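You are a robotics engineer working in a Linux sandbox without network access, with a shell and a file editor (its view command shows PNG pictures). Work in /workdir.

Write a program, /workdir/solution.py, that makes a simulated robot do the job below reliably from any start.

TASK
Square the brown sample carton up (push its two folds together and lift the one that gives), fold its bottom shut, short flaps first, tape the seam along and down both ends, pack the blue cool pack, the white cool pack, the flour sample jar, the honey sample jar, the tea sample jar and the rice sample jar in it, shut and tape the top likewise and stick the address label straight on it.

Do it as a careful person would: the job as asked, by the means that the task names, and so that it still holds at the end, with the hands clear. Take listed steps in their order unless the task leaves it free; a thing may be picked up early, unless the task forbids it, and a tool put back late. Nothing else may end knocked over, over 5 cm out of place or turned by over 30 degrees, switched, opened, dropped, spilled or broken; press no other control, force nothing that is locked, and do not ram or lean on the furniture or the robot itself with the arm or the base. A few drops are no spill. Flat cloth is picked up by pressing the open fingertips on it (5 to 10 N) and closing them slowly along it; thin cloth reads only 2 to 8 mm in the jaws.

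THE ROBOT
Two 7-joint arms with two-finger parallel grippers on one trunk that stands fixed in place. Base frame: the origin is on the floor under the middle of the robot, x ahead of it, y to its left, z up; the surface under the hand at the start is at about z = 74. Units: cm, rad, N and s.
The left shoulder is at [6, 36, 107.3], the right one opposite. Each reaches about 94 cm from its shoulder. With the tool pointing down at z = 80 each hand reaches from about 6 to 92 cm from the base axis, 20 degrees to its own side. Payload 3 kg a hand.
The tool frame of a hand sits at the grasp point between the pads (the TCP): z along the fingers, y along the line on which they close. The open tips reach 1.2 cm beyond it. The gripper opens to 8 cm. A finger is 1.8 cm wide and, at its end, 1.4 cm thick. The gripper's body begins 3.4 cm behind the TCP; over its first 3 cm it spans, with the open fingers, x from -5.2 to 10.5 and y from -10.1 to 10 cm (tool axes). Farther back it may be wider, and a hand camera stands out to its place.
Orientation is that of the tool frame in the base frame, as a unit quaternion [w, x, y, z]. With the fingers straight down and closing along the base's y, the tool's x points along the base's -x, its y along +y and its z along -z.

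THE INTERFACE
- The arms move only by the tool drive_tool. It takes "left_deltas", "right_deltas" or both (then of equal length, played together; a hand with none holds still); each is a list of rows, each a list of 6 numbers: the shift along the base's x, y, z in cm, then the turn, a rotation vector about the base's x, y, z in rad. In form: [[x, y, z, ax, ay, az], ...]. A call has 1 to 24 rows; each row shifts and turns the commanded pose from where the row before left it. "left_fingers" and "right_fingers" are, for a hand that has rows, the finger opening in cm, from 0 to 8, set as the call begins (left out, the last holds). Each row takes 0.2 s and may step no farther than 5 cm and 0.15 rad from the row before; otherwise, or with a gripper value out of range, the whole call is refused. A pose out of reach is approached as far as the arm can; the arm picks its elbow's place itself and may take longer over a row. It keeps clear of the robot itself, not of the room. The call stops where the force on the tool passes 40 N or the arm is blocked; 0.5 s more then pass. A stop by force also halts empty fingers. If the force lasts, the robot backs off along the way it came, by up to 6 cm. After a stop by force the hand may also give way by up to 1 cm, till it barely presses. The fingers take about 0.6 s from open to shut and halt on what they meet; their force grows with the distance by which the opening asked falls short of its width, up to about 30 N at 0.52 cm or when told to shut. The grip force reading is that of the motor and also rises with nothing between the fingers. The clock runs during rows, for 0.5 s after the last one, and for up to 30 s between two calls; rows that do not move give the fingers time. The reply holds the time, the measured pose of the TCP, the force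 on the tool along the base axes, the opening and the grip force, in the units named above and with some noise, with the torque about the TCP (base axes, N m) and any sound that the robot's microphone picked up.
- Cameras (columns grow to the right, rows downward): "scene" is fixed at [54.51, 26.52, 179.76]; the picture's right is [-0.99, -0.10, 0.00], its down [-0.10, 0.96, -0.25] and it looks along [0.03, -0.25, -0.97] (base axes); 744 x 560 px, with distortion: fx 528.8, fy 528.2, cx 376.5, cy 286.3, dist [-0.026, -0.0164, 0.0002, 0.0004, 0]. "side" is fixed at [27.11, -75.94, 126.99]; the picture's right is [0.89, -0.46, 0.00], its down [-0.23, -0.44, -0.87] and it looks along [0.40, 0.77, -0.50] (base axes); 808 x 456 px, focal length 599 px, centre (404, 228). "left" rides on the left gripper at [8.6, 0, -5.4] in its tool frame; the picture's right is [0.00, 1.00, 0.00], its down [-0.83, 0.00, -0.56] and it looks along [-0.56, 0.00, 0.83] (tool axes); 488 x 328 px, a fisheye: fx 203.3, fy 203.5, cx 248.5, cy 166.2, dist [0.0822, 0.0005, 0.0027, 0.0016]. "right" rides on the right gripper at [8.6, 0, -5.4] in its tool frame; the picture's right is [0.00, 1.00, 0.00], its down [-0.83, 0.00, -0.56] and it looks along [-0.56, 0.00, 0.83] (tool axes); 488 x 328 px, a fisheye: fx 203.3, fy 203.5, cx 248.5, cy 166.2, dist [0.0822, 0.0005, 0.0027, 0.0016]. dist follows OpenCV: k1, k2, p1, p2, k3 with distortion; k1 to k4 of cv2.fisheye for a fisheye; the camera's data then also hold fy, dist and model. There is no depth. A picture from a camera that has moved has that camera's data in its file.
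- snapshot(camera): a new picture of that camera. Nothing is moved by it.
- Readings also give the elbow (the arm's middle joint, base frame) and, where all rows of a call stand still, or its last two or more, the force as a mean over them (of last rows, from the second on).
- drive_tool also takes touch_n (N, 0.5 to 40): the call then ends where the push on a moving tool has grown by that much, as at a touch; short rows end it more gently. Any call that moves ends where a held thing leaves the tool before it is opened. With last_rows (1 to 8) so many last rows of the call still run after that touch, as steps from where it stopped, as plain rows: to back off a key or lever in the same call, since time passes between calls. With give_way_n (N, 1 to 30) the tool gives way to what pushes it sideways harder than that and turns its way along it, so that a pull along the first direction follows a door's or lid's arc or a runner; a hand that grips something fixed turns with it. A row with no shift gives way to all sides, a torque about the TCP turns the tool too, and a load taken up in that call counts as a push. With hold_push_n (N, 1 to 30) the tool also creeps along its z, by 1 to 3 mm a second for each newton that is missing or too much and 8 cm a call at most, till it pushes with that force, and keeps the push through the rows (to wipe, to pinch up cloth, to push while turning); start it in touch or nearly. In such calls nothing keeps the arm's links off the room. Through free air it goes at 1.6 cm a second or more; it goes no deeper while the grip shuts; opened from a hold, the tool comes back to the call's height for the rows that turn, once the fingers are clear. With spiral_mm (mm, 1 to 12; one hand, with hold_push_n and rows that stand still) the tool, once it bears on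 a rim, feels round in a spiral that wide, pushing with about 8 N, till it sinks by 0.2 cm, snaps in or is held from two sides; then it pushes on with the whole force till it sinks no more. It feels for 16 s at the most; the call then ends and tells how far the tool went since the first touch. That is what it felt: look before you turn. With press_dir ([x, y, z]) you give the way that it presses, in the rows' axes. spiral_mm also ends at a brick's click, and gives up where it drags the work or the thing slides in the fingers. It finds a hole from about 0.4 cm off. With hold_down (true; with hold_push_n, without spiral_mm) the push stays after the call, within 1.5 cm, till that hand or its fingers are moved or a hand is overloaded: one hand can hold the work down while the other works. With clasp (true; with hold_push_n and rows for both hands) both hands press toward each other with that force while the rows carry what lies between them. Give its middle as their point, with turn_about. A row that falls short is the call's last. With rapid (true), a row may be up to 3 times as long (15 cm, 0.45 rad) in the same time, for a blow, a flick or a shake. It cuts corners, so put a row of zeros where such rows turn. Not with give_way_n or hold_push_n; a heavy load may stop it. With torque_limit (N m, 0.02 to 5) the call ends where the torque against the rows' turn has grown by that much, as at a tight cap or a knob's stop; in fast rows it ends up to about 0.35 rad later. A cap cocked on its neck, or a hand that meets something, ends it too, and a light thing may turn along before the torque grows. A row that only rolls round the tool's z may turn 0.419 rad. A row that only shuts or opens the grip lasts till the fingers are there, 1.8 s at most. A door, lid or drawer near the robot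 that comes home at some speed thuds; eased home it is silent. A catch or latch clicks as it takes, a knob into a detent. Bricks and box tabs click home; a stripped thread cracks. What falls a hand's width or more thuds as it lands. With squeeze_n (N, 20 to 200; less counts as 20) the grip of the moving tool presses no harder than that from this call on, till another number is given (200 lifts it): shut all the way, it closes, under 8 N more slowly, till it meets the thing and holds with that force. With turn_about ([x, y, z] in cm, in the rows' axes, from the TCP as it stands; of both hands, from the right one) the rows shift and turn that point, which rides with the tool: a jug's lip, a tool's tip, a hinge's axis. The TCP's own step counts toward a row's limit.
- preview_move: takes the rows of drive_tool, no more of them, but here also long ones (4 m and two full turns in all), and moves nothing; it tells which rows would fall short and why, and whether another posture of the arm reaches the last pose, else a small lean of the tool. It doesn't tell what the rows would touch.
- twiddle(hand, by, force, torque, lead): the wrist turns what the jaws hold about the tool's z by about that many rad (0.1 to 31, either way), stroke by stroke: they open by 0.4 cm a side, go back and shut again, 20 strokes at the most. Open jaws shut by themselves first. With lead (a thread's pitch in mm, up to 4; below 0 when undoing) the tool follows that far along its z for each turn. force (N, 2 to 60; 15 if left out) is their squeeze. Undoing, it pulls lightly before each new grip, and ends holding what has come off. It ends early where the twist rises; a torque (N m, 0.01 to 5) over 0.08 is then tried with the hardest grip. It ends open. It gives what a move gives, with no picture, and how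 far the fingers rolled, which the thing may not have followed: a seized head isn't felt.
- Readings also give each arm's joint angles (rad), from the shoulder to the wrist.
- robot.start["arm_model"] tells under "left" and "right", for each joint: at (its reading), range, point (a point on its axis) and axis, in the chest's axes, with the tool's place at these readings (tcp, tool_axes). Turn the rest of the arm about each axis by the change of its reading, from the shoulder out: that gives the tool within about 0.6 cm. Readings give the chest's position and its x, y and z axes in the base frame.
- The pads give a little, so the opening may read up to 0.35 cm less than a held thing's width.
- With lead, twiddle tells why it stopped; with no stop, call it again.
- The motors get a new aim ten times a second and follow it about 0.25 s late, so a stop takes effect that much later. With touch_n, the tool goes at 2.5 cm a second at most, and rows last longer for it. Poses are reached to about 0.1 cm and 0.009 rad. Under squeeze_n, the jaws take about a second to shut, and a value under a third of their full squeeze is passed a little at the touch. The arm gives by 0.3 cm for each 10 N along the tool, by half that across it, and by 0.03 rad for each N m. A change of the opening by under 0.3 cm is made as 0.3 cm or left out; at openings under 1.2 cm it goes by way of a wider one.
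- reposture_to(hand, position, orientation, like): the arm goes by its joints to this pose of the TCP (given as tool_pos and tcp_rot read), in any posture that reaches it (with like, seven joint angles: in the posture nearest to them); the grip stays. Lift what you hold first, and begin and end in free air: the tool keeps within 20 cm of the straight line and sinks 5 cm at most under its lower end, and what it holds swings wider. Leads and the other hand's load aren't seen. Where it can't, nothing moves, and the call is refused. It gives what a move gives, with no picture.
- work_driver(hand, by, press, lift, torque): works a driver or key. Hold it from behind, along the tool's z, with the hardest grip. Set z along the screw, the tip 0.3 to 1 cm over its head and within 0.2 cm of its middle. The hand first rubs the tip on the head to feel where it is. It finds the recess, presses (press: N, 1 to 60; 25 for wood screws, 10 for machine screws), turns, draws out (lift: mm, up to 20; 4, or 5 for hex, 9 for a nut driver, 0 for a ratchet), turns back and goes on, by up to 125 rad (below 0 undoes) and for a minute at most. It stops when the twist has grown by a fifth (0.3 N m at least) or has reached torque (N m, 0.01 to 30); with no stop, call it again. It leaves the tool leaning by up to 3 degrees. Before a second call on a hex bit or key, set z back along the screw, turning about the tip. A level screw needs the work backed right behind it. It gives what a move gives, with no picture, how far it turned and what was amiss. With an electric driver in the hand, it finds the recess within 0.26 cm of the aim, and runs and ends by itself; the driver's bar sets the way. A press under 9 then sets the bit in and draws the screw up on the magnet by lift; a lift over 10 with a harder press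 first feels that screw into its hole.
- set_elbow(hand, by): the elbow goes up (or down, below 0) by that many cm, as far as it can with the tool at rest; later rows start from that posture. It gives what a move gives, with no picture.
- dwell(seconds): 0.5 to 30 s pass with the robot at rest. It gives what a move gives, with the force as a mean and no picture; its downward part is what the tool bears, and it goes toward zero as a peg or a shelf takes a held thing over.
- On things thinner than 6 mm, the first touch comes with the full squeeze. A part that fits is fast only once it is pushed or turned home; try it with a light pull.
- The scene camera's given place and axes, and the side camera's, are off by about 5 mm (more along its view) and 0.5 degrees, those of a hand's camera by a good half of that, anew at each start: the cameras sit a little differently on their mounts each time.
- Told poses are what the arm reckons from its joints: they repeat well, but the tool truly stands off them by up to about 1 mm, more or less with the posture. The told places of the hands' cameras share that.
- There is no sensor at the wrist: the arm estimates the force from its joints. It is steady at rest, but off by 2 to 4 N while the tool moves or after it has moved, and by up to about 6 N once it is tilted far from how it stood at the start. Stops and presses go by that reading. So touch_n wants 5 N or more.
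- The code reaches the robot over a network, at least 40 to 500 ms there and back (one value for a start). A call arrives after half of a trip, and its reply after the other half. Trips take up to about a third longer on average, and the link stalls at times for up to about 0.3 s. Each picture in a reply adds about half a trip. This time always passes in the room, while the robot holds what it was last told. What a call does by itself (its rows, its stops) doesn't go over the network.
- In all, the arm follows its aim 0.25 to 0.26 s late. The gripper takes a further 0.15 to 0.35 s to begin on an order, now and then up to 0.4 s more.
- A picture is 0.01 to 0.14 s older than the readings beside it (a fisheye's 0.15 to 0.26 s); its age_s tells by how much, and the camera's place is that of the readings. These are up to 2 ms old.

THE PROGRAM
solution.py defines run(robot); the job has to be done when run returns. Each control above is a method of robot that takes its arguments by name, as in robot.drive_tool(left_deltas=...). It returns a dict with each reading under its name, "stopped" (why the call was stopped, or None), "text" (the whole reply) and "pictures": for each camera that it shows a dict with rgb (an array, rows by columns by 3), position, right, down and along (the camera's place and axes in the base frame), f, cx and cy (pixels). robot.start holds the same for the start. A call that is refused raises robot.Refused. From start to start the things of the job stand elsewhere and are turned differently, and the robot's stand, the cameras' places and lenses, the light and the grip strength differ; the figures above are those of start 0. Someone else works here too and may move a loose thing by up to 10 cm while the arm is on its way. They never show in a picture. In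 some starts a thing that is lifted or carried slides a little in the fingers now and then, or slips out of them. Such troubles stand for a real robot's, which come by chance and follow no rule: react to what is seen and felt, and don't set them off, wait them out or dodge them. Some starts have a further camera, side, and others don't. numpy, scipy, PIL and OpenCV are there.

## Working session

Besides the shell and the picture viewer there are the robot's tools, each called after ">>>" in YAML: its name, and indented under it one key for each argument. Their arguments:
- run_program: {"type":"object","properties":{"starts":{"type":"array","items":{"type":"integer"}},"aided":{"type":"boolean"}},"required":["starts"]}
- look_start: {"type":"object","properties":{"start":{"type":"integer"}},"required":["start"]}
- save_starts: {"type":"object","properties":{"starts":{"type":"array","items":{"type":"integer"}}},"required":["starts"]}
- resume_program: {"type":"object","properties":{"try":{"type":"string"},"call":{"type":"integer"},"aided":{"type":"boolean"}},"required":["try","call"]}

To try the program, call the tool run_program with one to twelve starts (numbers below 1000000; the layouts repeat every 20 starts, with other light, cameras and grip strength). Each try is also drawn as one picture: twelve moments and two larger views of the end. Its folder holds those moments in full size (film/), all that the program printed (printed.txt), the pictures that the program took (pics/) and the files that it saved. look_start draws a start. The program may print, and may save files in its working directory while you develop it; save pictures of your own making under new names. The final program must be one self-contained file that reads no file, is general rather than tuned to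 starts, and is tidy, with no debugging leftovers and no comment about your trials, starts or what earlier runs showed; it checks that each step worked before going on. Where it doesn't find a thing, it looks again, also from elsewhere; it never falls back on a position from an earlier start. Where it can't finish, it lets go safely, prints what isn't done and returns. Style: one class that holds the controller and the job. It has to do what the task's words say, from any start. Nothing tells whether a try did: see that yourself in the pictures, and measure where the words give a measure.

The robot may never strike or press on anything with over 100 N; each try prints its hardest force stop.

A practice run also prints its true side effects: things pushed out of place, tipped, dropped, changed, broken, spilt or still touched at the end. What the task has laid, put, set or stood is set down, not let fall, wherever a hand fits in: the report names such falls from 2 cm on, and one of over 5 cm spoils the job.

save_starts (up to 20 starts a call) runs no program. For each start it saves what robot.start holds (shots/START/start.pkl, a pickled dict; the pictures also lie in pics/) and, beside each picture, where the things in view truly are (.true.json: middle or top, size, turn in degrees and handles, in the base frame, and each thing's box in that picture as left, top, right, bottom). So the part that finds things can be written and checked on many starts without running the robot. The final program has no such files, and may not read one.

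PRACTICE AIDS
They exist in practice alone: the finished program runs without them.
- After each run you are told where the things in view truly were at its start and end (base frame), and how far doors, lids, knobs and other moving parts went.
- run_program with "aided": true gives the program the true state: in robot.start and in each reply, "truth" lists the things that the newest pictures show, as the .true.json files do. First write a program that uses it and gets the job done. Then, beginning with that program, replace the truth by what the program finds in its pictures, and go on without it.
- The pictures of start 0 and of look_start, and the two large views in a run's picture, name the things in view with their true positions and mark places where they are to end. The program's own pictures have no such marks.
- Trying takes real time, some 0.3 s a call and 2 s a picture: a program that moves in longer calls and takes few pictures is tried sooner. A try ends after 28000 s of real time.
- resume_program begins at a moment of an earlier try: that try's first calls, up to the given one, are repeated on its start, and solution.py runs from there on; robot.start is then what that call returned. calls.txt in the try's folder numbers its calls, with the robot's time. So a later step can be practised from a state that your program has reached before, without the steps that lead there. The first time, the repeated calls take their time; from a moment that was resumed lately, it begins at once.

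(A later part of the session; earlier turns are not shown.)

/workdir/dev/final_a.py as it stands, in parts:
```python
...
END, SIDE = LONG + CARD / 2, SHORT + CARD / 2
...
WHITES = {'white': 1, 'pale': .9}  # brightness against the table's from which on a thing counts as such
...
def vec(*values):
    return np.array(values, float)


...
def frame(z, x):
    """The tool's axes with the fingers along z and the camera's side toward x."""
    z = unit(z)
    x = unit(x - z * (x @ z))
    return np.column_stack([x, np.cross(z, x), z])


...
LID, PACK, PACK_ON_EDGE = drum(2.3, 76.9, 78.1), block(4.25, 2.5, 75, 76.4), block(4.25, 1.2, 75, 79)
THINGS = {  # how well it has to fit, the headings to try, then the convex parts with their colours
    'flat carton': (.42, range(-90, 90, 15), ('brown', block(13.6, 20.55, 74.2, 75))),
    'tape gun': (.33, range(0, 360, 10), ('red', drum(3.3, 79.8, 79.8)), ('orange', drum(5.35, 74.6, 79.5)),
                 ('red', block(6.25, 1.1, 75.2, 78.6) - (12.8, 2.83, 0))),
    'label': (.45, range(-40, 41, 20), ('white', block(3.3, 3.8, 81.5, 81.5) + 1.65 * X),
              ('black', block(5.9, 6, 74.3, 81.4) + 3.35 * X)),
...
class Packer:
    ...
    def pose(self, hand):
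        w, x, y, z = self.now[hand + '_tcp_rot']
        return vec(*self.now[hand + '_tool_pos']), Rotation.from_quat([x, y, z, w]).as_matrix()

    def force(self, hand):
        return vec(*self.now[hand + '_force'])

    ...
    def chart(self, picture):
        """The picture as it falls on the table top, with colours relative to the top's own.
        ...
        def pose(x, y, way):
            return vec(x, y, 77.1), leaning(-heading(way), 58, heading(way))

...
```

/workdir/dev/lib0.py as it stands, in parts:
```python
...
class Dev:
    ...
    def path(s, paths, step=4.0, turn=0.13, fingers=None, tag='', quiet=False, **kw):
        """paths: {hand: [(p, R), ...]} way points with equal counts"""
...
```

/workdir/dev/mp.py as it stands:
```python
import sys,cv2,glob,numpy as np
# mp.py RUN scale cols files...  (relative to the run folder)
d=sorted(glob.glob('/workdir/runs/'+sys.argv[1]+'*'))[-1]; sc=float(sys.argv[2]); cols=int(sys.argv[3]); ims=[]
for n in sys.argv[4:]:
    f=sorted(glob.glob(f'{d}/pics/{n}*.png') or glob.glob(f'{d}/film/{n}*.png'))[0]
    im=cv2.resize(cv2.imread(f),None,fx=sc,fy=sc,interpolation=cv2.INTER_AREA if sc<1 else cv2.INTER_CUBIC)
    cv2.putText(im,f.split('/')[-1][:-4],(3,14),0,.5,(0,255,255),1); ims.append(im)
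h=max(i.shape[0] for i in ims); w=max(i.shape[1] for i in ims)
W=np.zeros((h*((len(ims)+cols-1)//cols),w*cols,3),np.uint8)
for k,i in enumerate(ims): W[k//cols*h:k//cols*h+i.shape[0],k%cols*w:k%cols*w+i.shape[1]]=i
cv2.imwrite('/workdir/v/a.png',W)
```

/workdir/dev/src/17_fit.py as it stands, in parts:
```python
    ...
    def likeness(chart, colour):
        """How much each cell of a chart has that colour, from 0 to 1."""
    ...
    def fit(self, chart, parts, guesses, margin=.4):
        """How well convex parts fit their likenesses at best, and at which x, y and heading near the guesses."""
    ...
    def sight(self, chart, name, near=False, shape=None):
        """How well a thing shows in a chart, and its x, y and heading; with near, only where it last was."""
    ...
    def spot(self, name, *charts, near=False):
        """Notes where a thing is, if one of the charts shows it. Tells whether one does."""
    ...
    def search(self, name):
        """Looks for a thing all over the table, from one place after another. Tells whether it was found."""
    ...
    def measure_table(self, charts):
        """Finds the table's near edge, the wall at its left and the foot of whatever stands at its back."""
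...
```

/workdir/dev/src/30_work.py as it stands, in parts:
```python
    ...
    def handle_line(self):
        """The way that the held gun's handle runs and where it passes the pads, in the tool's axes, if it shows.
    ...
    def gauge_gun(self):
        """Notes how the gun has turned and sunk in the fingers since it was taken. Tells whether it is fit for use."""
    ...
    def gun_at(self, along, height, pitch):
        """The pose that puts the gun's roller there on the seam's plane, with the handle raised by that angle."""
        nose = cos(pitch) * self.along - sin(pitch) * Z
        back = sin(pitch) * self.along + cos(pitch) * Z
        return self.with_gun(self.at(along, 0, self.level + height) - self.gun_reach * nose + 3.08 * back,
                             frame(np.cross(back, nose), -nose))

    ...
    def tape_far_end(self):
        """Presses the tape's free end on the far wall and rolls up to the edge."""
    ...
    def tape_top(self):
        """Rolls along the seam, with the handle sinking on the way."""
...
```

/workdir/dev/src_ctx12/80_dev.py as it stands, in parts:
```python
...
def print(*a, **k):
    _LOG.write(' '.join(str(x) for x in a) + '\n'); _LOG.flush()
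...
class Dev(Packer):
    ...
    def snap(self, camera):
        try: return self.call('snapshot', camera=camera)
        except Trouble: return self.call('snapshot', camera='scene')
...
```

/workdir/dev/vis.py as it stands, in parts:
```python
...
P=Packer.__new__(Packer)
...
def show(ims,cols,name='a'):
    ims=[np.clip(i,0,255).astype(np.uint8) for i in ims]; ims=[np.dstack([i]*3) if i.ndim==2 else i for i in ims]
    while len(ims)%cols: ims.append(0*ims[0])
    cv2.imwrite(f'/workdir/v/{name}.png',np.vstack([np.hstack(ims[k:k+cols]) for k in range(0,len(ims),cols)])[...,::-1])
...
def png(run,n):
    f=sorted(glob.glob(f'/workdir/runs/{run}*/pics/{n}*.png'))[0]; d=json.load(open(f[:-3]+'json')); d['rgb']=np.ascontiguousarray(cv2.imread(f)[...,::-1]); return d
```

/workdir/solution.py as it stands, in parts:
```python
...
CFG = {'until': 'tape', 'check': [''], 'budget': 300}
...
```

View /workdir/v/a.png

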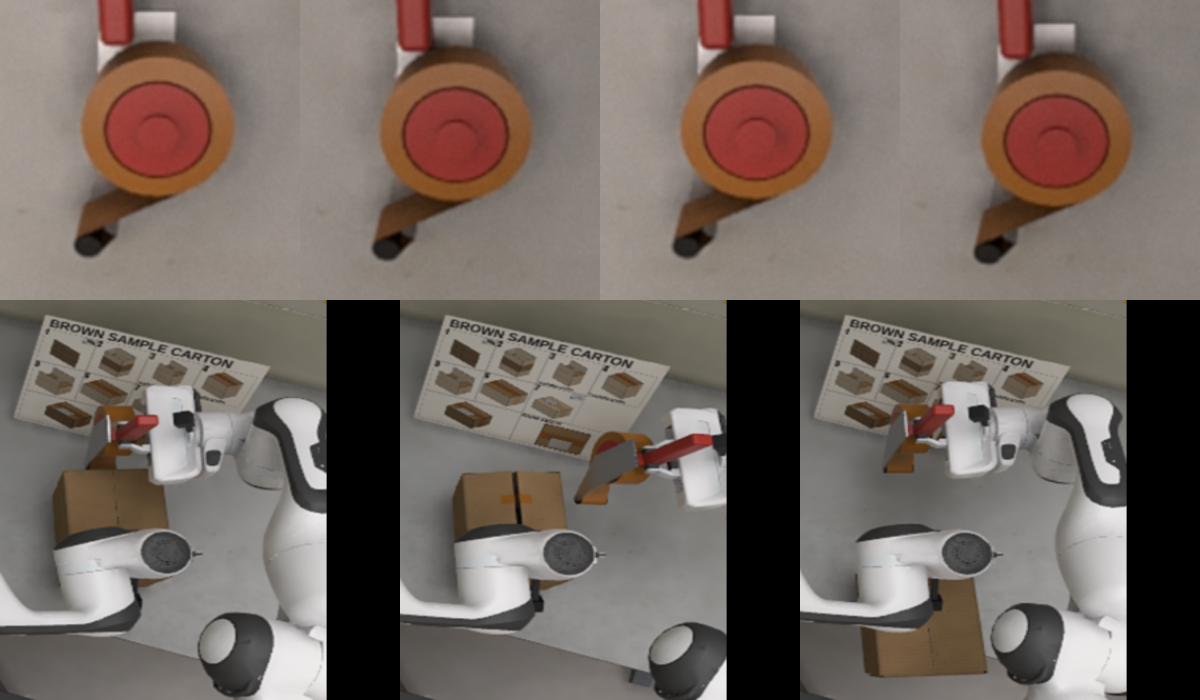

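```bash
cd /workdir/dev; sed -n '144,170p;322,345p' /workdir/runs/072_start150/calls.txt | awk '{printf "%s:%s:%s ",$1,$2,substr($4,1,2)}'; echo; ls *.py | tr '\n' ' '; cat src/89_run.py
```

```text
144:269.2:dw 145:271.6:dr 146:272.5:dr 147:274.4:re 148:275.9:re 149:277.2:dr 150:277.3:sn 151:279.6:dr 152:282.2:dr 153:284.2:dr 154:284.2:sn 155:285.4:dr 156:290.6:dr 157:292.9:dr 158:295.5:dr 159:296.4:dr 160:297.4:dr 161:298.4:dr 162:299.3:dr 163:300.3:dr 164:301.2:dr 165:302.2:dr 166:303.2:dr 167:308.3:dr 168:308.4:sn 169:309.9:dr 170:311.3:dr 322:542.3:dr 323:543.5:dr 324:546.4:dr 325:547.6:dr 326:552.1:dr 327:553.0:dr 328:554.0:dr 329:555.0:dr 330:555.9:dr 331:556.9:dr 332:557.8:dr 333:558.8:dr 334:559.8:dr 335:562.3:dw 336:565.3:dr 337:566.6:dr 338:567.6:dr 339:568.4:dr 340:569.5:dr 341:573.0:re 342:575.1:dr 343:578.9:dr 344:580.6:dr 345:582.2:dr 
cam.py e1.py e2.py e3.py e4.py e5.py e6.py e7.py ed1.py ed2.py ed3.py ed4.py ed5.py ed6.py ed7.py ed8.py ed9.py f1.py final_a.py g1.py g2.py g3.py hdr.py k1.py k2.py k3.py kin.py lay.py lib0.py mont.py mp.py p1.py p2.py p2lib.py p3.py p3lib.py p4.py p5.py p6.py p7.py sub.py t.py t1.py t2.py t3.py t4.py t5.py t6.py t7.py t8.py t_ik.py v1.py v2.py v3.py v4.py v5.py v6.py v7.py vis.py vw.py x1.py x10.py x9.py x_label_ok.py xe.py xj.py xs.py xt.py zf.py def run(robot):
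    Dev(robot).run()
```

```bash
cd /workdir/dev; cat > xr.py <<'EOF'

def _run(self):
    self.base = 0
    st = pickle.loads(base64.b64decode(CFG['state'])); aim = self.aim; self.__dict__.update(st); self.base = self.n; self.aim = aim
    self.held['right'] = 'tape gun', vec(52.29, -65.93, 76.95), frame(-Z, -X)
    self.gun_taken, self.gun_turn, self.gun_sunk, self.gun_reach = self.handle_line(), np.eye(3), 0, 17.86
    self.aim['right'] = self.gun_at(END + 4, 4, 86); print(self.middle, self.aim['right'][0], self.pose('right')[0], self.force('left'))
    try:
        self.tape_far_end(); self.snap('scene'); print(self.force('left')); self.gauge_gun(); self.tape_top()
    except Trouble as e: print('T', e)
    self.snap('scene')
Dev.run = _run
EOF
./b notruth budget=80 from=073:tape x=xr.py
```

```text
resume 073_start150 call 144
```

>>> resume_program:
  try: "072_start150"
  call: 168
  aided: true

```text
start 150: the program ran to its end; ended at 366 s after 42 calls; force stops 0; side effects: out carton front bottom is still touched; out gun is still touched; picture: runs/074_start150/film.png
truly, at the start (base frame, cm): brown sample carton middle [61.0, -2.9, 74.2], turned -97.0 degrees; blue cool pack middle [42.1, 32.5, 75.2], turned 62.0 degrees; brown sample carton inside top [56.6, -2.3, 82.8], turned -97.0 degrees; white cool pack middle [57.5, 37.9, 75.2], turned 21.0 degrees; flour sample jar middle [38.2, 15.4, 76.0], turned -163.0 degrees; honey sample jar middle [41.3, 24.0, 76.0], turned 158.0 degrees; tea sample jar middle [38.4, 3.3, 76.0], turned 17.0 degrees; rice sample jar middle [58.4, 23.1, 76.0], turned -74.0 degrees; address label middle [67.0, 21.5, 81.5], turned -90.0 degrees; brown sample carton back wall middle [58.9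, -19.7, 75.2], turned to 178.0 degrees (shut 90.0, open 0.0); brown sample carton back top flap middle [68.2, -20.9, 75.2], turned to 0.0 degrees (shut 90.0, open 0.0); brown sample carton right wall middle [58.4, -23.2, 74.5], turned to 2.0 degrees (shut 90.0, open 0.0); brown sample carton left wall middle [61.4, 0.6, 74.9], turned to 2.0 degrees (shut 90.0, open 0.0); brown sample carton back bottom flap middle [49.6, -18.6, 75.2], turned to 0.0 degrees (shut 90.0, open 0.0); brown sample carton front top flap middle [70.3, -4.0, 74.2], turned to 0.0 degrees (shut 90.0, open 0.0); brown sample carton right top flap middle [67.4, -24.3, 74.5], turned to -0.0 degrees (shut 90.0, open 0.0)
truly, at the end (base frame, cm): brown sample carton middle [54.3, -11.6, 87.6], turned -160.0 degrees; blue cool pack middle [42.1, 32.5, 75.2], turned 62.0 degrees; brown sample carton inside top [57.3, -19.8, 92.1], turned -160.0 degrees; white cool pack middle [57.5, 37.9, 75.2], turned 21.0 degrees; flour sample jar middle [38.2, 15.4, 76.0], turned -163.0 degrees; honey sample jar middle [41.3, 24.0, 76.0], turned 158.0 degrees; tea sample jar middle [38.4, 3.3, 76.0], turned 17.0 degrees; rice sample jar middle [58.4, 23.1, 76.0], turned -74.0 degrees; address label middle [67.0, 21.5, 81.5], turned -90.0 degrees; brown sample carton front bottom flap middle [55.8, -15.7, 92.7], turned to 90.2 degrees (shut 90.0, open 0.0); red tape gun middle [35.5, -26.6, 106.0], turned 22.0 degrees; brown sample carton right bottom flap middle [49.9, -22.4, 92.3], turned to 90.2 degrees (shut 90.0, open 0.0); brown sample carton left bottom flap middle [64.7, -17.1, 92.3], turned to 89.9 degrees (shut 90.0, open 0.0); brown sample carton back bottom flap middle [58.8, -23.8, 92.7], turned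 to 90.1 degrees (shut 90.0, open 0.0); brown sample carton front top flap middle [54.2, -11.5, 78.3], turned to -1.6 degrees (shut 90.0, open 0.0); brown sample carton right wall middle [45.8, -24.0, 87.6], turned to 90.1 degrees (shut 90.0, open 0.0)
truly, parts that move: brown sample carton back wall turns from 90 (shut) to 0 (open) degrees: 178 at the start, 45.2 to 178 on the way, 89.9 at the end; brown sample carton back top flap turns from 90 (shut) to 0 (open) degrees: 0 at the start, 0 to 1.9 on the way, 1.9 at the end; brown sample carton right wall turns from 90 (shut) to 0 (open) degrees: 2 at the start, 2 to 134.8 on the way, 90.1 at the end; brown sample carton left wall turns from 90 (shut) to 0 (open) degrees: 2 at the start, 2 to 134.8 on the way, 90.2 at the end; brown sample carton back bottom flap turns from 90 (shut) to 0 (open) degrees: 0 at the start, -0.1 to 90.3 on the way, 90.1 at the end; brown sample carton front top flap turns from 90 (shut) to 0 (open) degrees: 0 at the start, -1.6 to 1.2 on the way, -1.6 at the end; brown sample carton right top flap turns from 90 (shut) to 0 (open) degrees: -0 at the start, -0 to -0 on the way, -0 at the end; brown sample carton right bottom flap turns from 90 (shut) to 0 (open) degrees: -0 at the start, -0 to 148.5 on the way, 90.2 at the end
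```

```bash
cd /workdir/dev; cut -c1-200 /workdir/runs/074_start150/log.txt | sed 's/ fb=90 kb=90 lb=90//; s/ tape / /' | head -48
```

```text
[ 57.   -18.95  74.  ] [ 74.1  -12.72 114.93] [ 74.07 -12.71 114.94] [ 0.2 -0.3 19.4]
[146] 310s R[73.5,-12.9,106.5] F[0,0,1] w2.2g21 C[54.2,-11.4,87.6]y-160t90 G[-3.4,1.7,0.2]t93 fb=90 kb=90 rb=90
[147] 311s R[72.6,-13.2,106.5] F[0,0,-1] w2.2g21 C[54.2,-11.4,87.6]y-160t90 G[-3.5,1.7,0.2]t93 fb=90 kb=90 rb=90
[148] 312s R[72.4,-13.2,106.5] F[0,1,-2] w2.2g21 C[54.2,-11.4,87.6]y-160t90 G[-3.5,1.7,0.2]t93 fb=90 kb=90 rb=90
[149] 314s R[72.2,-13.4,106.5] F[0,1,0] w2.2g21 C[54.2,-11.4,87.6]y-160t90 G[-3.5,1.8,0.2]t93 fb=90 kb=90 rb=90
[150] 315s R[72.0,-13.4,106.5] F[2,2,-2] w2.2g21 C[54.2,-11.4,87.6]y-160t90 G[-3.4,1.8,0.2]t93 fb=90 kb=90 rb=90
[151] 316s R[71.8,-13.5,106.5] F[-1,1,-1] w2.2g22 C[54.2,-11.4,87.6]y-160t90 G[-3.5,1.7,0.2]t93 fb=90 kb=90 rb=90
[152] 317s R[71.7,-13.6,106.5] F[-1,0,-1] w2.2g21 C[54.2,-11.4,87.6]y-160t90 G[-3.5,1.7,0.2]t93 fb=90 kb=90 rb=90
[153] 318s R[71.4,-13.6,106.5] F[2,1,-3] w2.2g21 C[54.2,-11.4,87.6]y-160t90 G[-3.5,1.8,0.2]t93 fb=90 kb=90 rb=90
[154] 319s R[71.3,-13.7,106.5] F[4,2,-1] w2.2g21 C[54.2,-11.4,87.6]y-160t90 G[-3.4,1.7,0.2]t93 rb=90
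[155] 321s R[71.1,-13.7,106.5] F[4,0,-2] w2.2g21 C[54.2,-11.4,87.6]y-160t90 G[-3.5,1.8,0.2]t93 rb=90
[156] 322s R[70.9,-13.8,106.5] F[4,3,0] w2.2g21 C[54.2,-11.4,87.6]y-160t90 G[-3.4,1.8,0.2]t93 rb=90
[157] 323s R[70.7,-13.9,106.4] F[4,1,-1] w2.2g20 C[54.2,-11.4,87.6]y-160t90 G[-3.4,1.9,0.3]t93 rb=90
[158] 324s R[70.6,-14.0,106.5] F[2,3,0] w2.3g21 C[54.2,-11.4,87.6]y-160t90 G[-3.5,1.8,0.3]t93 rb=90
   note roll -4.5 2.0  3.0
[159] 326s R[70.4,-14.0,108.2] F[3,2,-2] w2.3g22 C[54.2,-11.4,87.6]y-160t90 G[-3.4,1.9,0.3]t93 fb=90 kb=90 rb=90
[160] 327s R[70.3,-14.1,108.3] F[2,4,0] w2.3g21 C[54.2,-11.4,87.6]y-160t90 G[-3.4,2.0,0.3]t93 fb=90 kb=90 rb=90
[161] 328s R[70.1,-14.1,108.2] F[4,3,1] w2.3g21 C[54.2,-11.4,87.6]y-160t90 G[-3.4,2.0,0.3]t93 fb=90 kb=90 rb=90
[162] 330s R[69.9,-14.2,108.3] F[6,4,0] w2.3g21 C[54.2,-11.4,87.6]y-160t90 G[-3.5,2.0,0.2]t93 fb=90 kb=90 rb=90
   note roll -2.7 0.6  6.2
[163] 331s R[69.8,-14.2,109.9] F[4,1,-2] w2.4g20 C[54.2,-11.4,87.6]y-160t90 G[-3.4,2.0,0.2]t93 fb=90 kb=90 rb=90
[164] 333s R[69.6,-14.3,110.0] F[5,1,0] w2.4g21 C[54.2,-11.4,87.6]y-160t90 G[-3.4,2.1,0.2]t93 fb=90 kb=90 rb=90
[165] 334s R[69.4,-14.4,110.0] F[4,2,2] w2.4g21 C[54.2,-11.4,87.6]y-160t90 G[-3.4,2.1,0.2]t93 fb=90 kb=90 rb=90
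[166] 335s R[69.2,-14.5,110.0] F[3,2,-2] w2.4g20 C[54.2,-11.4,87.7]y-160t90 G[-3.3,2.2,0.2]t93 fb=90 kb=90 rb=90
   note roll -1 0.6  3.6
[167] 337s R[70.1,-14.1,112.8] F[-1,2,-2] w2.2g22 C[54.2,-11.4,87.6]y-160t90 G[-3.7,1.7,0.2]t93 fb=90 kb=90 rb=90
[ 0.   0.5 19.8]
   note gauge [-0.01  0.22 -0.1 ] 0.04057565320938017
[170] 338s R[69.7,-14.3,112.6] F[1,0,-2] w2.2g21 C[54.2,-11.4,87.6]y-160t90 G[-3.8,1.7,0.2]t93 fb=90 kb=90 rb=90
[171] 340s R[69.7,-14.3,112.5] F[0,0,-1] w2.2g21 C[54.2,-11.4,87.6]y-160t90 G[-3.7,1.7,0.2]t93 fb=90 kb=90 rb=90
[172] 341s R[69.7,-14.4,112.3] F[-1,2,-2] w2.2g21 C[54.2,-11.4,87.6]y-160t90 G[-3.7,1.7,0.2]t93 fb=90 kb=90 rb=90
[173] 342s R[69.8,-14.3,112.2] F[-2,1,5] w2.2g21 C[54.2,-11.4,87.6]y-160t90 G[-3.8,1.7,0.2]t93 fb=90 kb=90 rb=90 | ~rip
   note roll 1.5 0.4 heard: rip 6.7
[174] 345s R[63.7,-16.4,112.1] F[2,3,10] w2.2g21 C[54.2,-11.4,87.6]y-160t90 G[-3.7,1.7,0.2]t93 fb=90 kb=90 rb=91 | ~rip
[175] 346s L[49.4,-21.7,94.9] F[0,0,0] w6.0 C[54.2,-11.3,87.6]y-160t90 G[-3.7,1.7,0.2]t93 fb=90 kb=90 lb=91 rb=91
[176] 350s L[54.3,-11.6,94.1] F[-1,1,8] w8.0 C[54.2,-11.5,87.6]y-160t90 G[-3.7,1.7,0.2]t93 fb=90 kb=90 lb=91 rb=91
[177] 351s L[54.3,-11.6,94.1] F[-2,2,13] w8.0 C[54.2,-11.5,87.6]y-160t90 G[-3.7,1.8,0.2]t93 fb=90 kb=90 lb=91 rb=91
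[178] 352s L[54.4,-11.7,94.1] F[-2,1,18] w8.0 C[54.2,-11.5,87.6]y-160t90 G[-3.7,1.7,0.2]t93 fb=90 kb=90 lb=91 rb=91
[179] 353s L[54.4,-11.7,94.1] F[-2,2,20] w8.0 C[54.2,-11.5,87.6]y-160t90 G[-3.7,1.7,0.2]t93 fb=90 kb=90 lb=91 rb=91
[180] 354s L[54.4,-11.7,94.1] F[-2,2,20] w8.0 C[54.2,-11.5,87.6]y-160t90 G[-3.7,1.7,0.2]t93 fb=90 kb=90 lb=91 rb=91
[181] 355s L[54.4,-11.7,94.1] F[-2,2,21] w8.0 C[54.2,-11.5,87.6]y-160t90 G[-3.7,1.7,0.2]t93 fb=90 kb=90 lb=91 rb=91
[182] 356s L[54.4,-11.8,94.1] F[-3,2,23] w8.0 C[54.3,-11.6,87.6]y-160t90 G[-3.7,1.7,0.2]t93 fb=90 kb=90 lb=91 rb=91
[183] 362s R[42.4,-24.1,109.3] F[0,0,7] w2.3g21 C[54.3,-11.6,87.6]y-160t90 G[-3.6,1.9,0.1]t91 rb=90 | ~snap
[184] 364s R[34.5,-27.0,107.3] F[1,0,5] w2.3g21 C[54.3,-11.6,87.6]y-160t90 G[-3.6,2.0,0.2]t91 rb=90 | ~rip
   note rips top 3 0.8
[185] 366s R[31.9,-28.0,107.1] F[-1,4,1] w2.2g21 C[54.3,-11.6,87.6]y-160t90 G[-3.7,1.6,0.1]t91 fb=90 ft=-2 kb=90 lb=90 rb=90
```

```bash
cd /workdir/dev; cat > /tmp/st.py <<'EOF'
import glob,re,numpy as np
np.set_printoptions(precision=2,suppress=True,linewidth=200)
G=[];B={}
for f in sorted(glob.glob('/workdir/runs/06[6-9]*/log.txt'))+glob.glob('/workdir/runs/073*/log.txt'):
    L=open(f).read().split('\n'); stage=''; k=0; last=None
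    for i,l in enumerate(L):
        if l.startswith('=='): stage=l.split()[1]; k=0
        m=re.search(r'G\[(.*?)\]t(\d+)',l)
        if m: last=[*map(float,m[1].split(',')),int(m[2])]
        if 'spot tape gun' in l: k=0
        m=re.search(r'note gauge \[(.*?)\] (\S+)',l)
        if m and last: G.append([k,*map(float,m[1].split()),float(m[2]),*last]); k+=1
        m=re.search(r'box off \[(.*?)\]',l)
        if m: B.setdefault(stage,[]).append(list(map(float,m[1].split())))
G=np.array(G)
for k in range(3):
    g=G[G[:,0]==k]; print(k,len(g),'y pct',np.percentile(g[:,2],[0,10,50,75,90,100]),'z',np.percentile(g[:,3],[0,10,50,90,100]),'sunk',np.percentile(g[:,4],[0,10,50,90,100]))
g=G[G[:,0]==0]; g=g[np.argsort(g[:,2])]; print(g[::max(1,len(g)//22),2:])
for s in ('stand','bottom','tape','flip','place','rice','top','tape2'):
    b=np.array(B[s]); print(s,len(b),'along',np.percentile(b[:,0],[0,10,50,90,100]),'across',np.percentile(b[:,1],[0,10,50,90,100]),'yaw',np.percentile(b[:,2],[0,50,100]))
EOF
python3 /tmp/st.py; grep -h 'note carton' /workdir/runs/06[89]*/log.txt | python3 -c "
import sys,re,numpy as np
np.set_printoptions(precision=2,suppress=True)
E=[]
for l in sys.stdin:
    m=re.findall(r'\[(.*?)\]',l)
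    if len(m)==2:
        a,b=(np.array(x.split(),float) for x in m)
        if abs(b[0])<3: E.append(a-b)
E=np.array(E); print(len(E),np.percentile(E,[0,5,50,95,100],axis=0))"
```

```text
0 51 y pct [-1.16 -0.6   0.11  0.41  7.97 10.63] z [-0.24 -0.13  0.13  0.65  0.75] sunk [-0.35 -0.22 -0.09  0.06  0.1 ]
1 50 y pct [-1.25 -0.48  0.1   0.46  7.82  9.85] z [-0.46 -0.29 -0.05  0.42  0.7 ] sunk [-0.34 -0.28 -0.09  0.04  0.1 ]
2 47 y pct [-2.26 -1.4  -0.47  0.3   6.47 10.01] z [-0.78 -0.55 -0.11  0.59  1.3 ] sunk [-0.38 -0.31 -0.2  -0.04  0.09]
[[ -1.16   0.27  -0.01  -4.1    1.7   -0.1   90.  ]
 [ -0.98   0.45  -0.21  -3.7    1.8   -0.    90.  ]
 [ -0.71   0.65  -0.16  -3.7    1.7    0.    90.  ]
 [ -0.54   0.1   -0.11  -3.8    1.7   -0.    90.  ]
 [ -0.46  -0.13  -0.17  -3.6    1.8   -0.1   90.  ]
 [ -0.34  -0.02  -0.08  -3.8    1.8   -0.1   90.  ]
 [ -0.21  -0.24  -0.05  -3.8    1.8    0.1   90.  ]
 [ -0.17  -0.09  -0.18  -3.9    1.8    0.    90.  ]
 [ -0.08   0.17   0.02  -3.4    1.7   -0.1   90.  ]
 [ -0.04   0.66  -0.09  -3.7    1.7    0.1   90.  ]
 [ -0.02   0.31  -0.18  -3.6    1.8    0.2   91.  ]
 [  0.     0.05  -0.06  -3.8    1.8   -0.    90.  ]
 [  0.1    0.11  -0.12  -3.2    1.8    0.1   90.  ]
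 [  0.11   0.54  -0.13  -3.2    1.7    0.1   90.  ]
 [  0.19   0.34  -0.04  -3.4    1.8    0.1   90.  ]
 [  0.22   0.21  -0.15  -3.6    1.7    0.1   90.  ]
 [  0.27   0.58  -0.01  -3.4    1.7    0.1   90.  ]
 [  0.3    0.71  -0.02  -3.6    1.8    0.1   90.  ]
 [  0.35   0.13   0.06  -3.7    1.8    0.    90.  ]
 [  0.42   0.26   0.1   -3.9    1.7   -0.    90.  ]
 [  0.47   0.36  -0.    -3.7    1.7   -0.    90.  ]
 [  0.73   0.32  -0.1   -4.     1.8    0.    90.  ]
 [  7.76   0.07  -0.24  -3.7    1.7    0.8   99.  ]
 [  8.22   0.58  -0.27  -3.7    1.7    0.6  100.  ]
 [  9.78  -0.05  -0.26  -3.9    1.7    0.7  101.  ]
 [ 10.63  -0.07  -0.12  -3.8    1.7    0.7  100.  ]]
stand 25 along [-0.1  -0.1   0.    0.22  0.4 ] across [-0.1  -0.1   0.    0.16  0.2 ] yaw [0. 0. 1.]
bottom 25 along [-0.2   0.    0.1   0.36  0.5 ] across [-0.4  -0.36 -0.1   0.    0.  ] yaw [0. 0. 1.]
tape 24 along [-0.1  -0.07  0.2   0.5   0.6 ] across [-0.5  -0.37 -0.2  -0.1   0.  ] yaw [0. 0. 1.]
flip 23 along [-0.4 -0.3 -0.1  0.   0.1] across [-0.1 -0.1  0.   0.1  0.1] yaw [-1.  0.  1.]
place 23 along [-0.4  -0.38 -0.1   0.    0.  ] across [-0.1 -0.1  0.   0.1  0.2] yaw [-1.  0.  0.]
rice 23 along [-0.1 -0.1  0.   0.1  0.1] across [-0.1  0.   0.1  0.1  0.2] yaw [0. 0. 0.]
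top 23 along [-0.2   0.    0.1   0.38  1.  ] across [-0.5 -0.3 -0.2 -0.1  0. ] yaw [0. 0. 1.]
tape2 23 along [-0.1   0.1   0.2   0.46  1.  ] across [-0.5  -0.38 -0.2  -0.2  -0.1 ] yaw [0. 0. 1.]
149 [[-0.38 -0.3  -4.23]
 [-0.23 -0.06 -2.24]
 [ 0.02  0.18 -0.22]
 [ 0.26  0.64  0.75]
 [ 0.63  1.12  1.14]]
```

```bash
cd /workdir/dev; grep -n -i refus /workdir/runs/072_start141/calls.txt | head; python3 - <<'EOF'
import glob,json
for f in sorted(glob.glob('/workdir/runs/072_start141/pics/*right.json'),key=lambda f:int(f.split('/')[-1].split('_')[0])):
    d=json.load(open(f)); print(f.split('/')[-1].split('_')[0],[round(x) for x in d['position']],end='; ')
EOF
```

```text
000 [59, -16, 110]; 007 [27, -30, 117]; 011 [49, -30, 117]; 028 [48, -53, 105]; 033 [47, -61, 82]; 045 [48, -63, 105]; 050 [43, -17, 117]; 066 [43, -19, 117]; 131 [30, -35, 121]; 134 [78, -17, 121]; 151 [30, -29, 125]; 154 [78, -11, 125]; 180 [48, -63, 105]; 185 [45, -66, 82]; 200 [75, -18, 124]; 221 [48, -63, 105]; 226 [59, -63, 105]; 230 [56, -65, 82]; 246 [75, -18, 124]; 262 [72, -19, 121]; 284 [28, -35, 112]; 313 [39, -53, 105]; 317 [42, -44, 105]; 321 [39, -47, 82]; 331 [48, -63, 105]; 335 [33, -28, 122]; 338 [81, -10, 122]; 369 [30, -29, 122]; 372 [78, -11, 122]; 431 [30, -29, 122]; 435 [78, -11, 122]; 463 [30, -29, 122]; 466 [78, -11, 122]; 507 [30, -29, 122]; 511 [78, -11, 122]; 685 [48, -63, 105]; 689 [45, -66, 82]; 703 [75, -18, 115]; 717 [72, -19, 113]; 739 [28, -35, 104]; 768 [42, -59, 105]; 772 [48, -54, 105]; 776 [46, -61, 82]; 786 [48, -54, 105]; 790 [33, -28, 114]; 793 [81, -10, 114]; 842 [33, -28, 114]; 845 [81, -10, 114]; 867 [33, -28, 114]; 870 [81, -10, 114]; 
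```

```bash
cd /workdir/dev; python3 mp.py 072_start141 0.65 4 284_r 313_r 317_r 321_r 739_r 768_r 772_r 776_r; sed -n '250,292p' /workdir/runs/072_start141/calls.txt | awk '{printf "%s:%s:%s ",$1,$2,substr($4,1,2)}'
```

```text
250:490.3:dr 251:491.5:dr 252:492.6:dr 253:495.6:dr 254:497.4:dr 255:498.5:dr 256:504.3:dr 257:507.0:dw 258:509.0:dr 259:510.1:dr 260:511.7:dr 261:512.8:dr 262:514.8:dr 263:515.9:dr 264:517.0:dr 265:518.8:re 266:521.1:re 267:522.2:re 268:523.8:dr 269:524.0:sn 270:525.9:dr 271:527.2:re 272:528.8:dr 273:529.0:sn 274:531.7:dr 275:534.4:dr 276:536.8:dr 277:537.1:sn 278:538.6:dr 279:540.9:dr 280:542.9:dr 281:545.0:dr 282:546.8:dr 283:548.1:dr 284:549.4:re 285:551.0:dr 286:551.2:sn 287:553.1:dr 288:555.3:re 289:556.6:dr 290:556.9:sn 291:562.2:re 292:563.5:dr 
```

View /workdir/v/a.png

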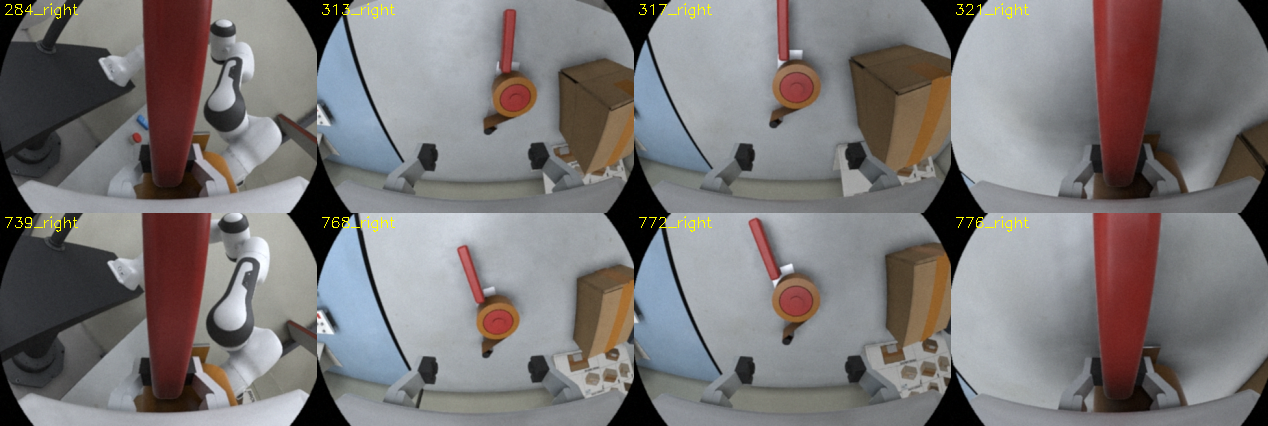

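```bash
cd /workdir/dev; python3 - <<'EOF'
import glob,json
for f in sorted(glob.glob('/workdir/runs/072_start141/pics/*left.json'),key=lambda f:int(f.split('/')[-1].split('_')[0])):
    d=json.load(open(f)); n=int(f.split('/')[-1].split('_')[0])
    if 370<n<560: print(n,[round(x) for x in d['position']],end='; ')
EOF
python3 mp.py 072_start141 0.65 4 $(ls /workdir/runs/072_start141/pics/ | grep 'left.png' | sort -n | awk -F_ '$1>378 && $1<560 {print $1"_l"}' | head -8)
```

```text
377 [58, -20, 113]; 380 [28, 24, 101]; 404 [58, -20, 113]; 407 [71, 30, 101]; 412 [50, 28, 113]; 415 [71, 30, 101]; 439 [67, 7, 113]; 442 [50, 27, 113]; 445 [71, 30, 101]; 470 [67, 7, 114]; 473 [50, 27, 113]; 476 [71, 30, 101]; 515 [50, 28, 113]; 518 [45, 33, 113]; 521 [49, 30, 101]; 545 [58, -20, 113]; 548 [47, 10, 100]; 
```

View /workdir/v/a.png

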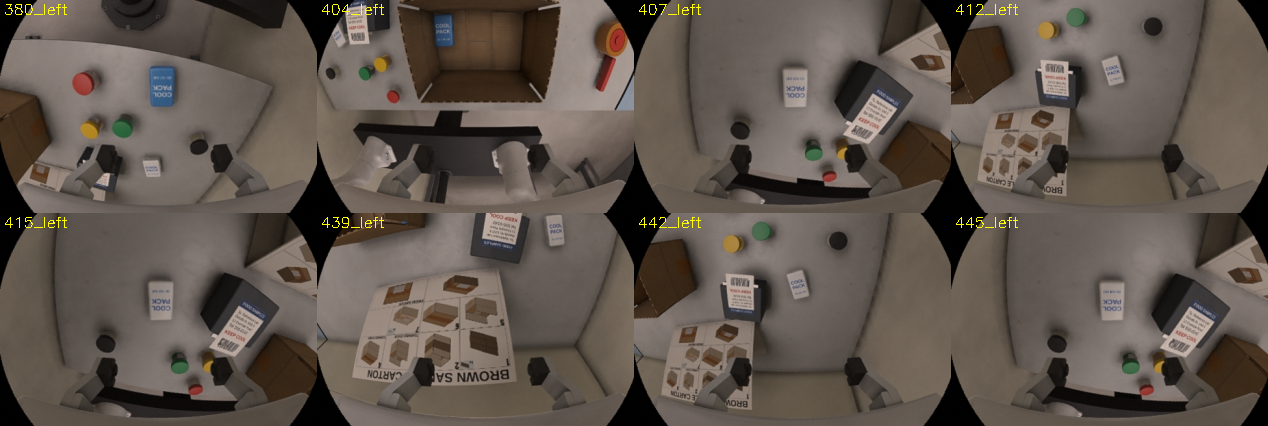

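```bash
cd /workdir/dev; cat > /tmp/w1.py <<'EOF'
import sys; sys.path.insert(0,'/workdir/dev')
from vis import *
P.edge,P.wall,P.back=31,56,77; P.middle=vec(54,-20,74); P.yaw=90; P.places={'label':vec(62.3,12.2,-8)}
ims=[]
for n in '407 412 415 439 442 445 476 515 518 521'.split():
    ch=P.chart(png('072_start141',n+'_left')); name='white cool pack'
    like=P.likeness(ch,'pale')
    print(n,*[(round(float(s),2),q) for s,q in (P.sight(ch,name),P.sight(ch,name,False,PACK_ON_EDGE),P.fit(ch,[(like,PACK)],[vec(62.6,28,16)]))])
    w=(slice(140,400),slice(400,660))
    if n in '407 412 415 521': ims+=[ch['rgb'][w]*120*ch['seen'][w][...,None],like[w]*255]
show(ims,4)
EOF
python3 /tmp/w1.py
```

```text
407 (0.26, array([55.9 , 19.39, 56.88])) (0.19, array([ 69.27,  23.79, 173.16])) (0.53, array([62.55, 27.82, 15.51]))
412 (0.75, array([62.77, 27.88, 15.55])) (0.28, array([ 44.67,  14.61, 113.4 ])) (0.75, array([62.81, 27.98, 15.54]))
415 (0.27, array([56.38, 19.86, 55.5 ])) (0.2, array([ 67.74, -15.37,  98.44])) (0.54, array([62.43, 27.81, 16.06]))
439 (0.55, array([62.71, 27.91, 16.83])) (0.83, array([ 62.55,  27.25, 196.88])) (0.55, array([62.54, 28.29, 17.96]))
442 (0.76, array([62.84, 27.96, 16.08])) (0.29, array([ 44.68,  14.73, 113.94])) (0.76, array([62.79, 27.96, 16.11]))
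445 (0.26, array([56.06, 19.55, 55.97])) (0.22, array([ 67.1 , -14.88,  79.09])) (0.56, array([62.49, 27.82, 16.06]))
476 (0.29, array([55.74, 19.42, 58.59])) (0.2, array([ 67.83, -15.13,  97.68])) (0.54, array([62.46, 27.81, 15.46]))
515 (0.82, array([57.27, 33.44, 19.38])) (0.27, array([ 44.44,  15.35, 115.84])) (0.05, array([62.78, 27.13, 35.26]))
518 (0.74, array([57.41, 33.48, 19.3 ])) (0.27, array([56.44, 33.41, 38.74])) (0.07, array([62.76, 26.62, 32.96]))
521 (0.77, array([57.24, 33.56, 19.63])) (0.23, array([ 55.42,  10.26, 102.4 ])) (0.14, array([55.79, 23.03, 34.92]))
```

View /workdir/v/a.png

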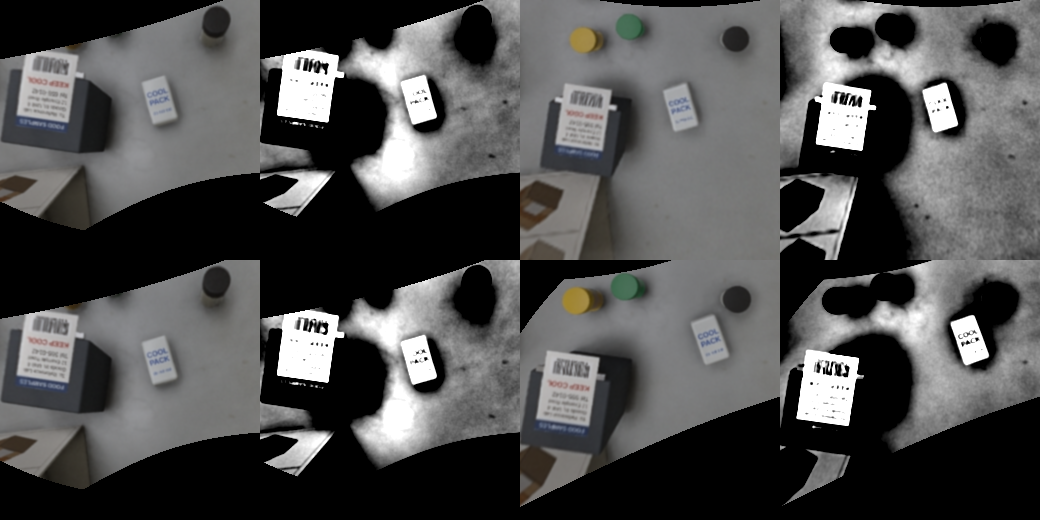

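```bash
cd /workdir/dev; cat > /tmp/w2.py <<'EOF'
import sys; sys.path.insert(0,'/workdir/dev')
from vis import *
import os
run='072_start141'
ns=sorted(os.path.basename(f)[:-4] for f in glob.glob(f'/workdir/runs/{run}/pics/0[01]*.png') if not os.path.basename(f).startswith('000'))[:4]
P.edge,P.back,P.wall=22,112,53; P.places={}; P.fallen={}; P.middle=None; P.note=lambda *a:None
ch=[P.chart(png(run,n)) for n in ns]
for name in THINGS: P.spot(name,*ch)
P.measure_table(ch); print(P.edge,P.wall,P.back)
P.middle=vec(54,-20,74); P.yaw=90; P.places={k:v for k,v in P.places.items() if k=='label'}; name='white cool pack'
for n in '407 415 445 476'.split():
    c=P.chart(png(run,n+'_left'))
    print(n,*[(round(float(s),2),q) for s,q in (P.sight(c,name),P.sight(c,name,False,PACK_ON_EDGE))])
    for w in (.9,1,1.1):
        WHITES['pale']=w; print('    ',w,P.sight(c,name))
    WHITES['pale']=.9
show([c['rgb']*120*c['seen'][...,None],P.likeness(c,'pale')*255],2)
EOF
python3 /tmp/w2.py; grep -h 'note table' /workdir/runs/06[89]*/log.txt | awk '{printf "%.0f/%.0f/%.0f ",$3,$4,$5}'
```

```text
30.39999999999994 53.600000000001955 77.79999999999977
407 (0.26, array([55.94, 19.27, 58.84])) (0.55, array([ 79.8 ,   7.07, 138.36]))
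     0.9 (np.float64(0.26290689512740734), array([55.94, 19.27, 58.84]))
     1 (np.float64(0.5897617549686641), array([62.79, 27.94, 15.8 ]))
     1.1 (np.float64(0.5042118592695757), array([62.93, 28.01, 15.47]))
415 (0.26, array([56.05, 19.53, 62.76])) (0.55, array([ 79.78,   7.1 , 138.37]))
     0.9 (np.float64(0.2618816675764791), array([56.05, 19.53, 62.76]))
     1 (np.float64(0.6055902503002649), array([62.68, 27.86, 16.39]))
     1.1 (np.float64(0.5053392622205947), array([62.99, 27.94, 15.1 ]))
445 (0.25, array([55.82, 19.44, 64.91])) (0.22, array([ 67.1 , -14.88,  79.09]))
     0.9 (np.float64(0.2538090402429754), array([55.82, 19.44, 64.91]))
     1 (np.float64(0.6070941501193576), array([62.8 , 27.96, 15.73]))
     1.1 (np.float64(0.4950351924686642), array([62.99, 28.  , 16.45]))
476 (0.28, array([55.89, 19.37, 61.99])) (0.2, array([ 67.83, -15.13,  97.68]))
     0.9 (np.float64(0.2848999528999788), array([55.89, 19.37, 61.99]))
     1 (np.float64(0.5967826409773394), array([62.66, 27.88, 15.97]))
     1.1 (np.float64(0.4938865329908288), array([63.01, 28.01, 15.67]))
46/53/81 30/55/79 40/55/83 30/55/84 35/59/73 35/55/86 20/56/67 45/56/94 35/59/90 35/60/84 30/61/84 40/56/88 45/56/80 40/56/82 35/58/73 35/56/86 20/56/66 40/56/89 40/56/89 30/61/80 30/61/85 45/61/95 35/59/84 35/64/84 
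```

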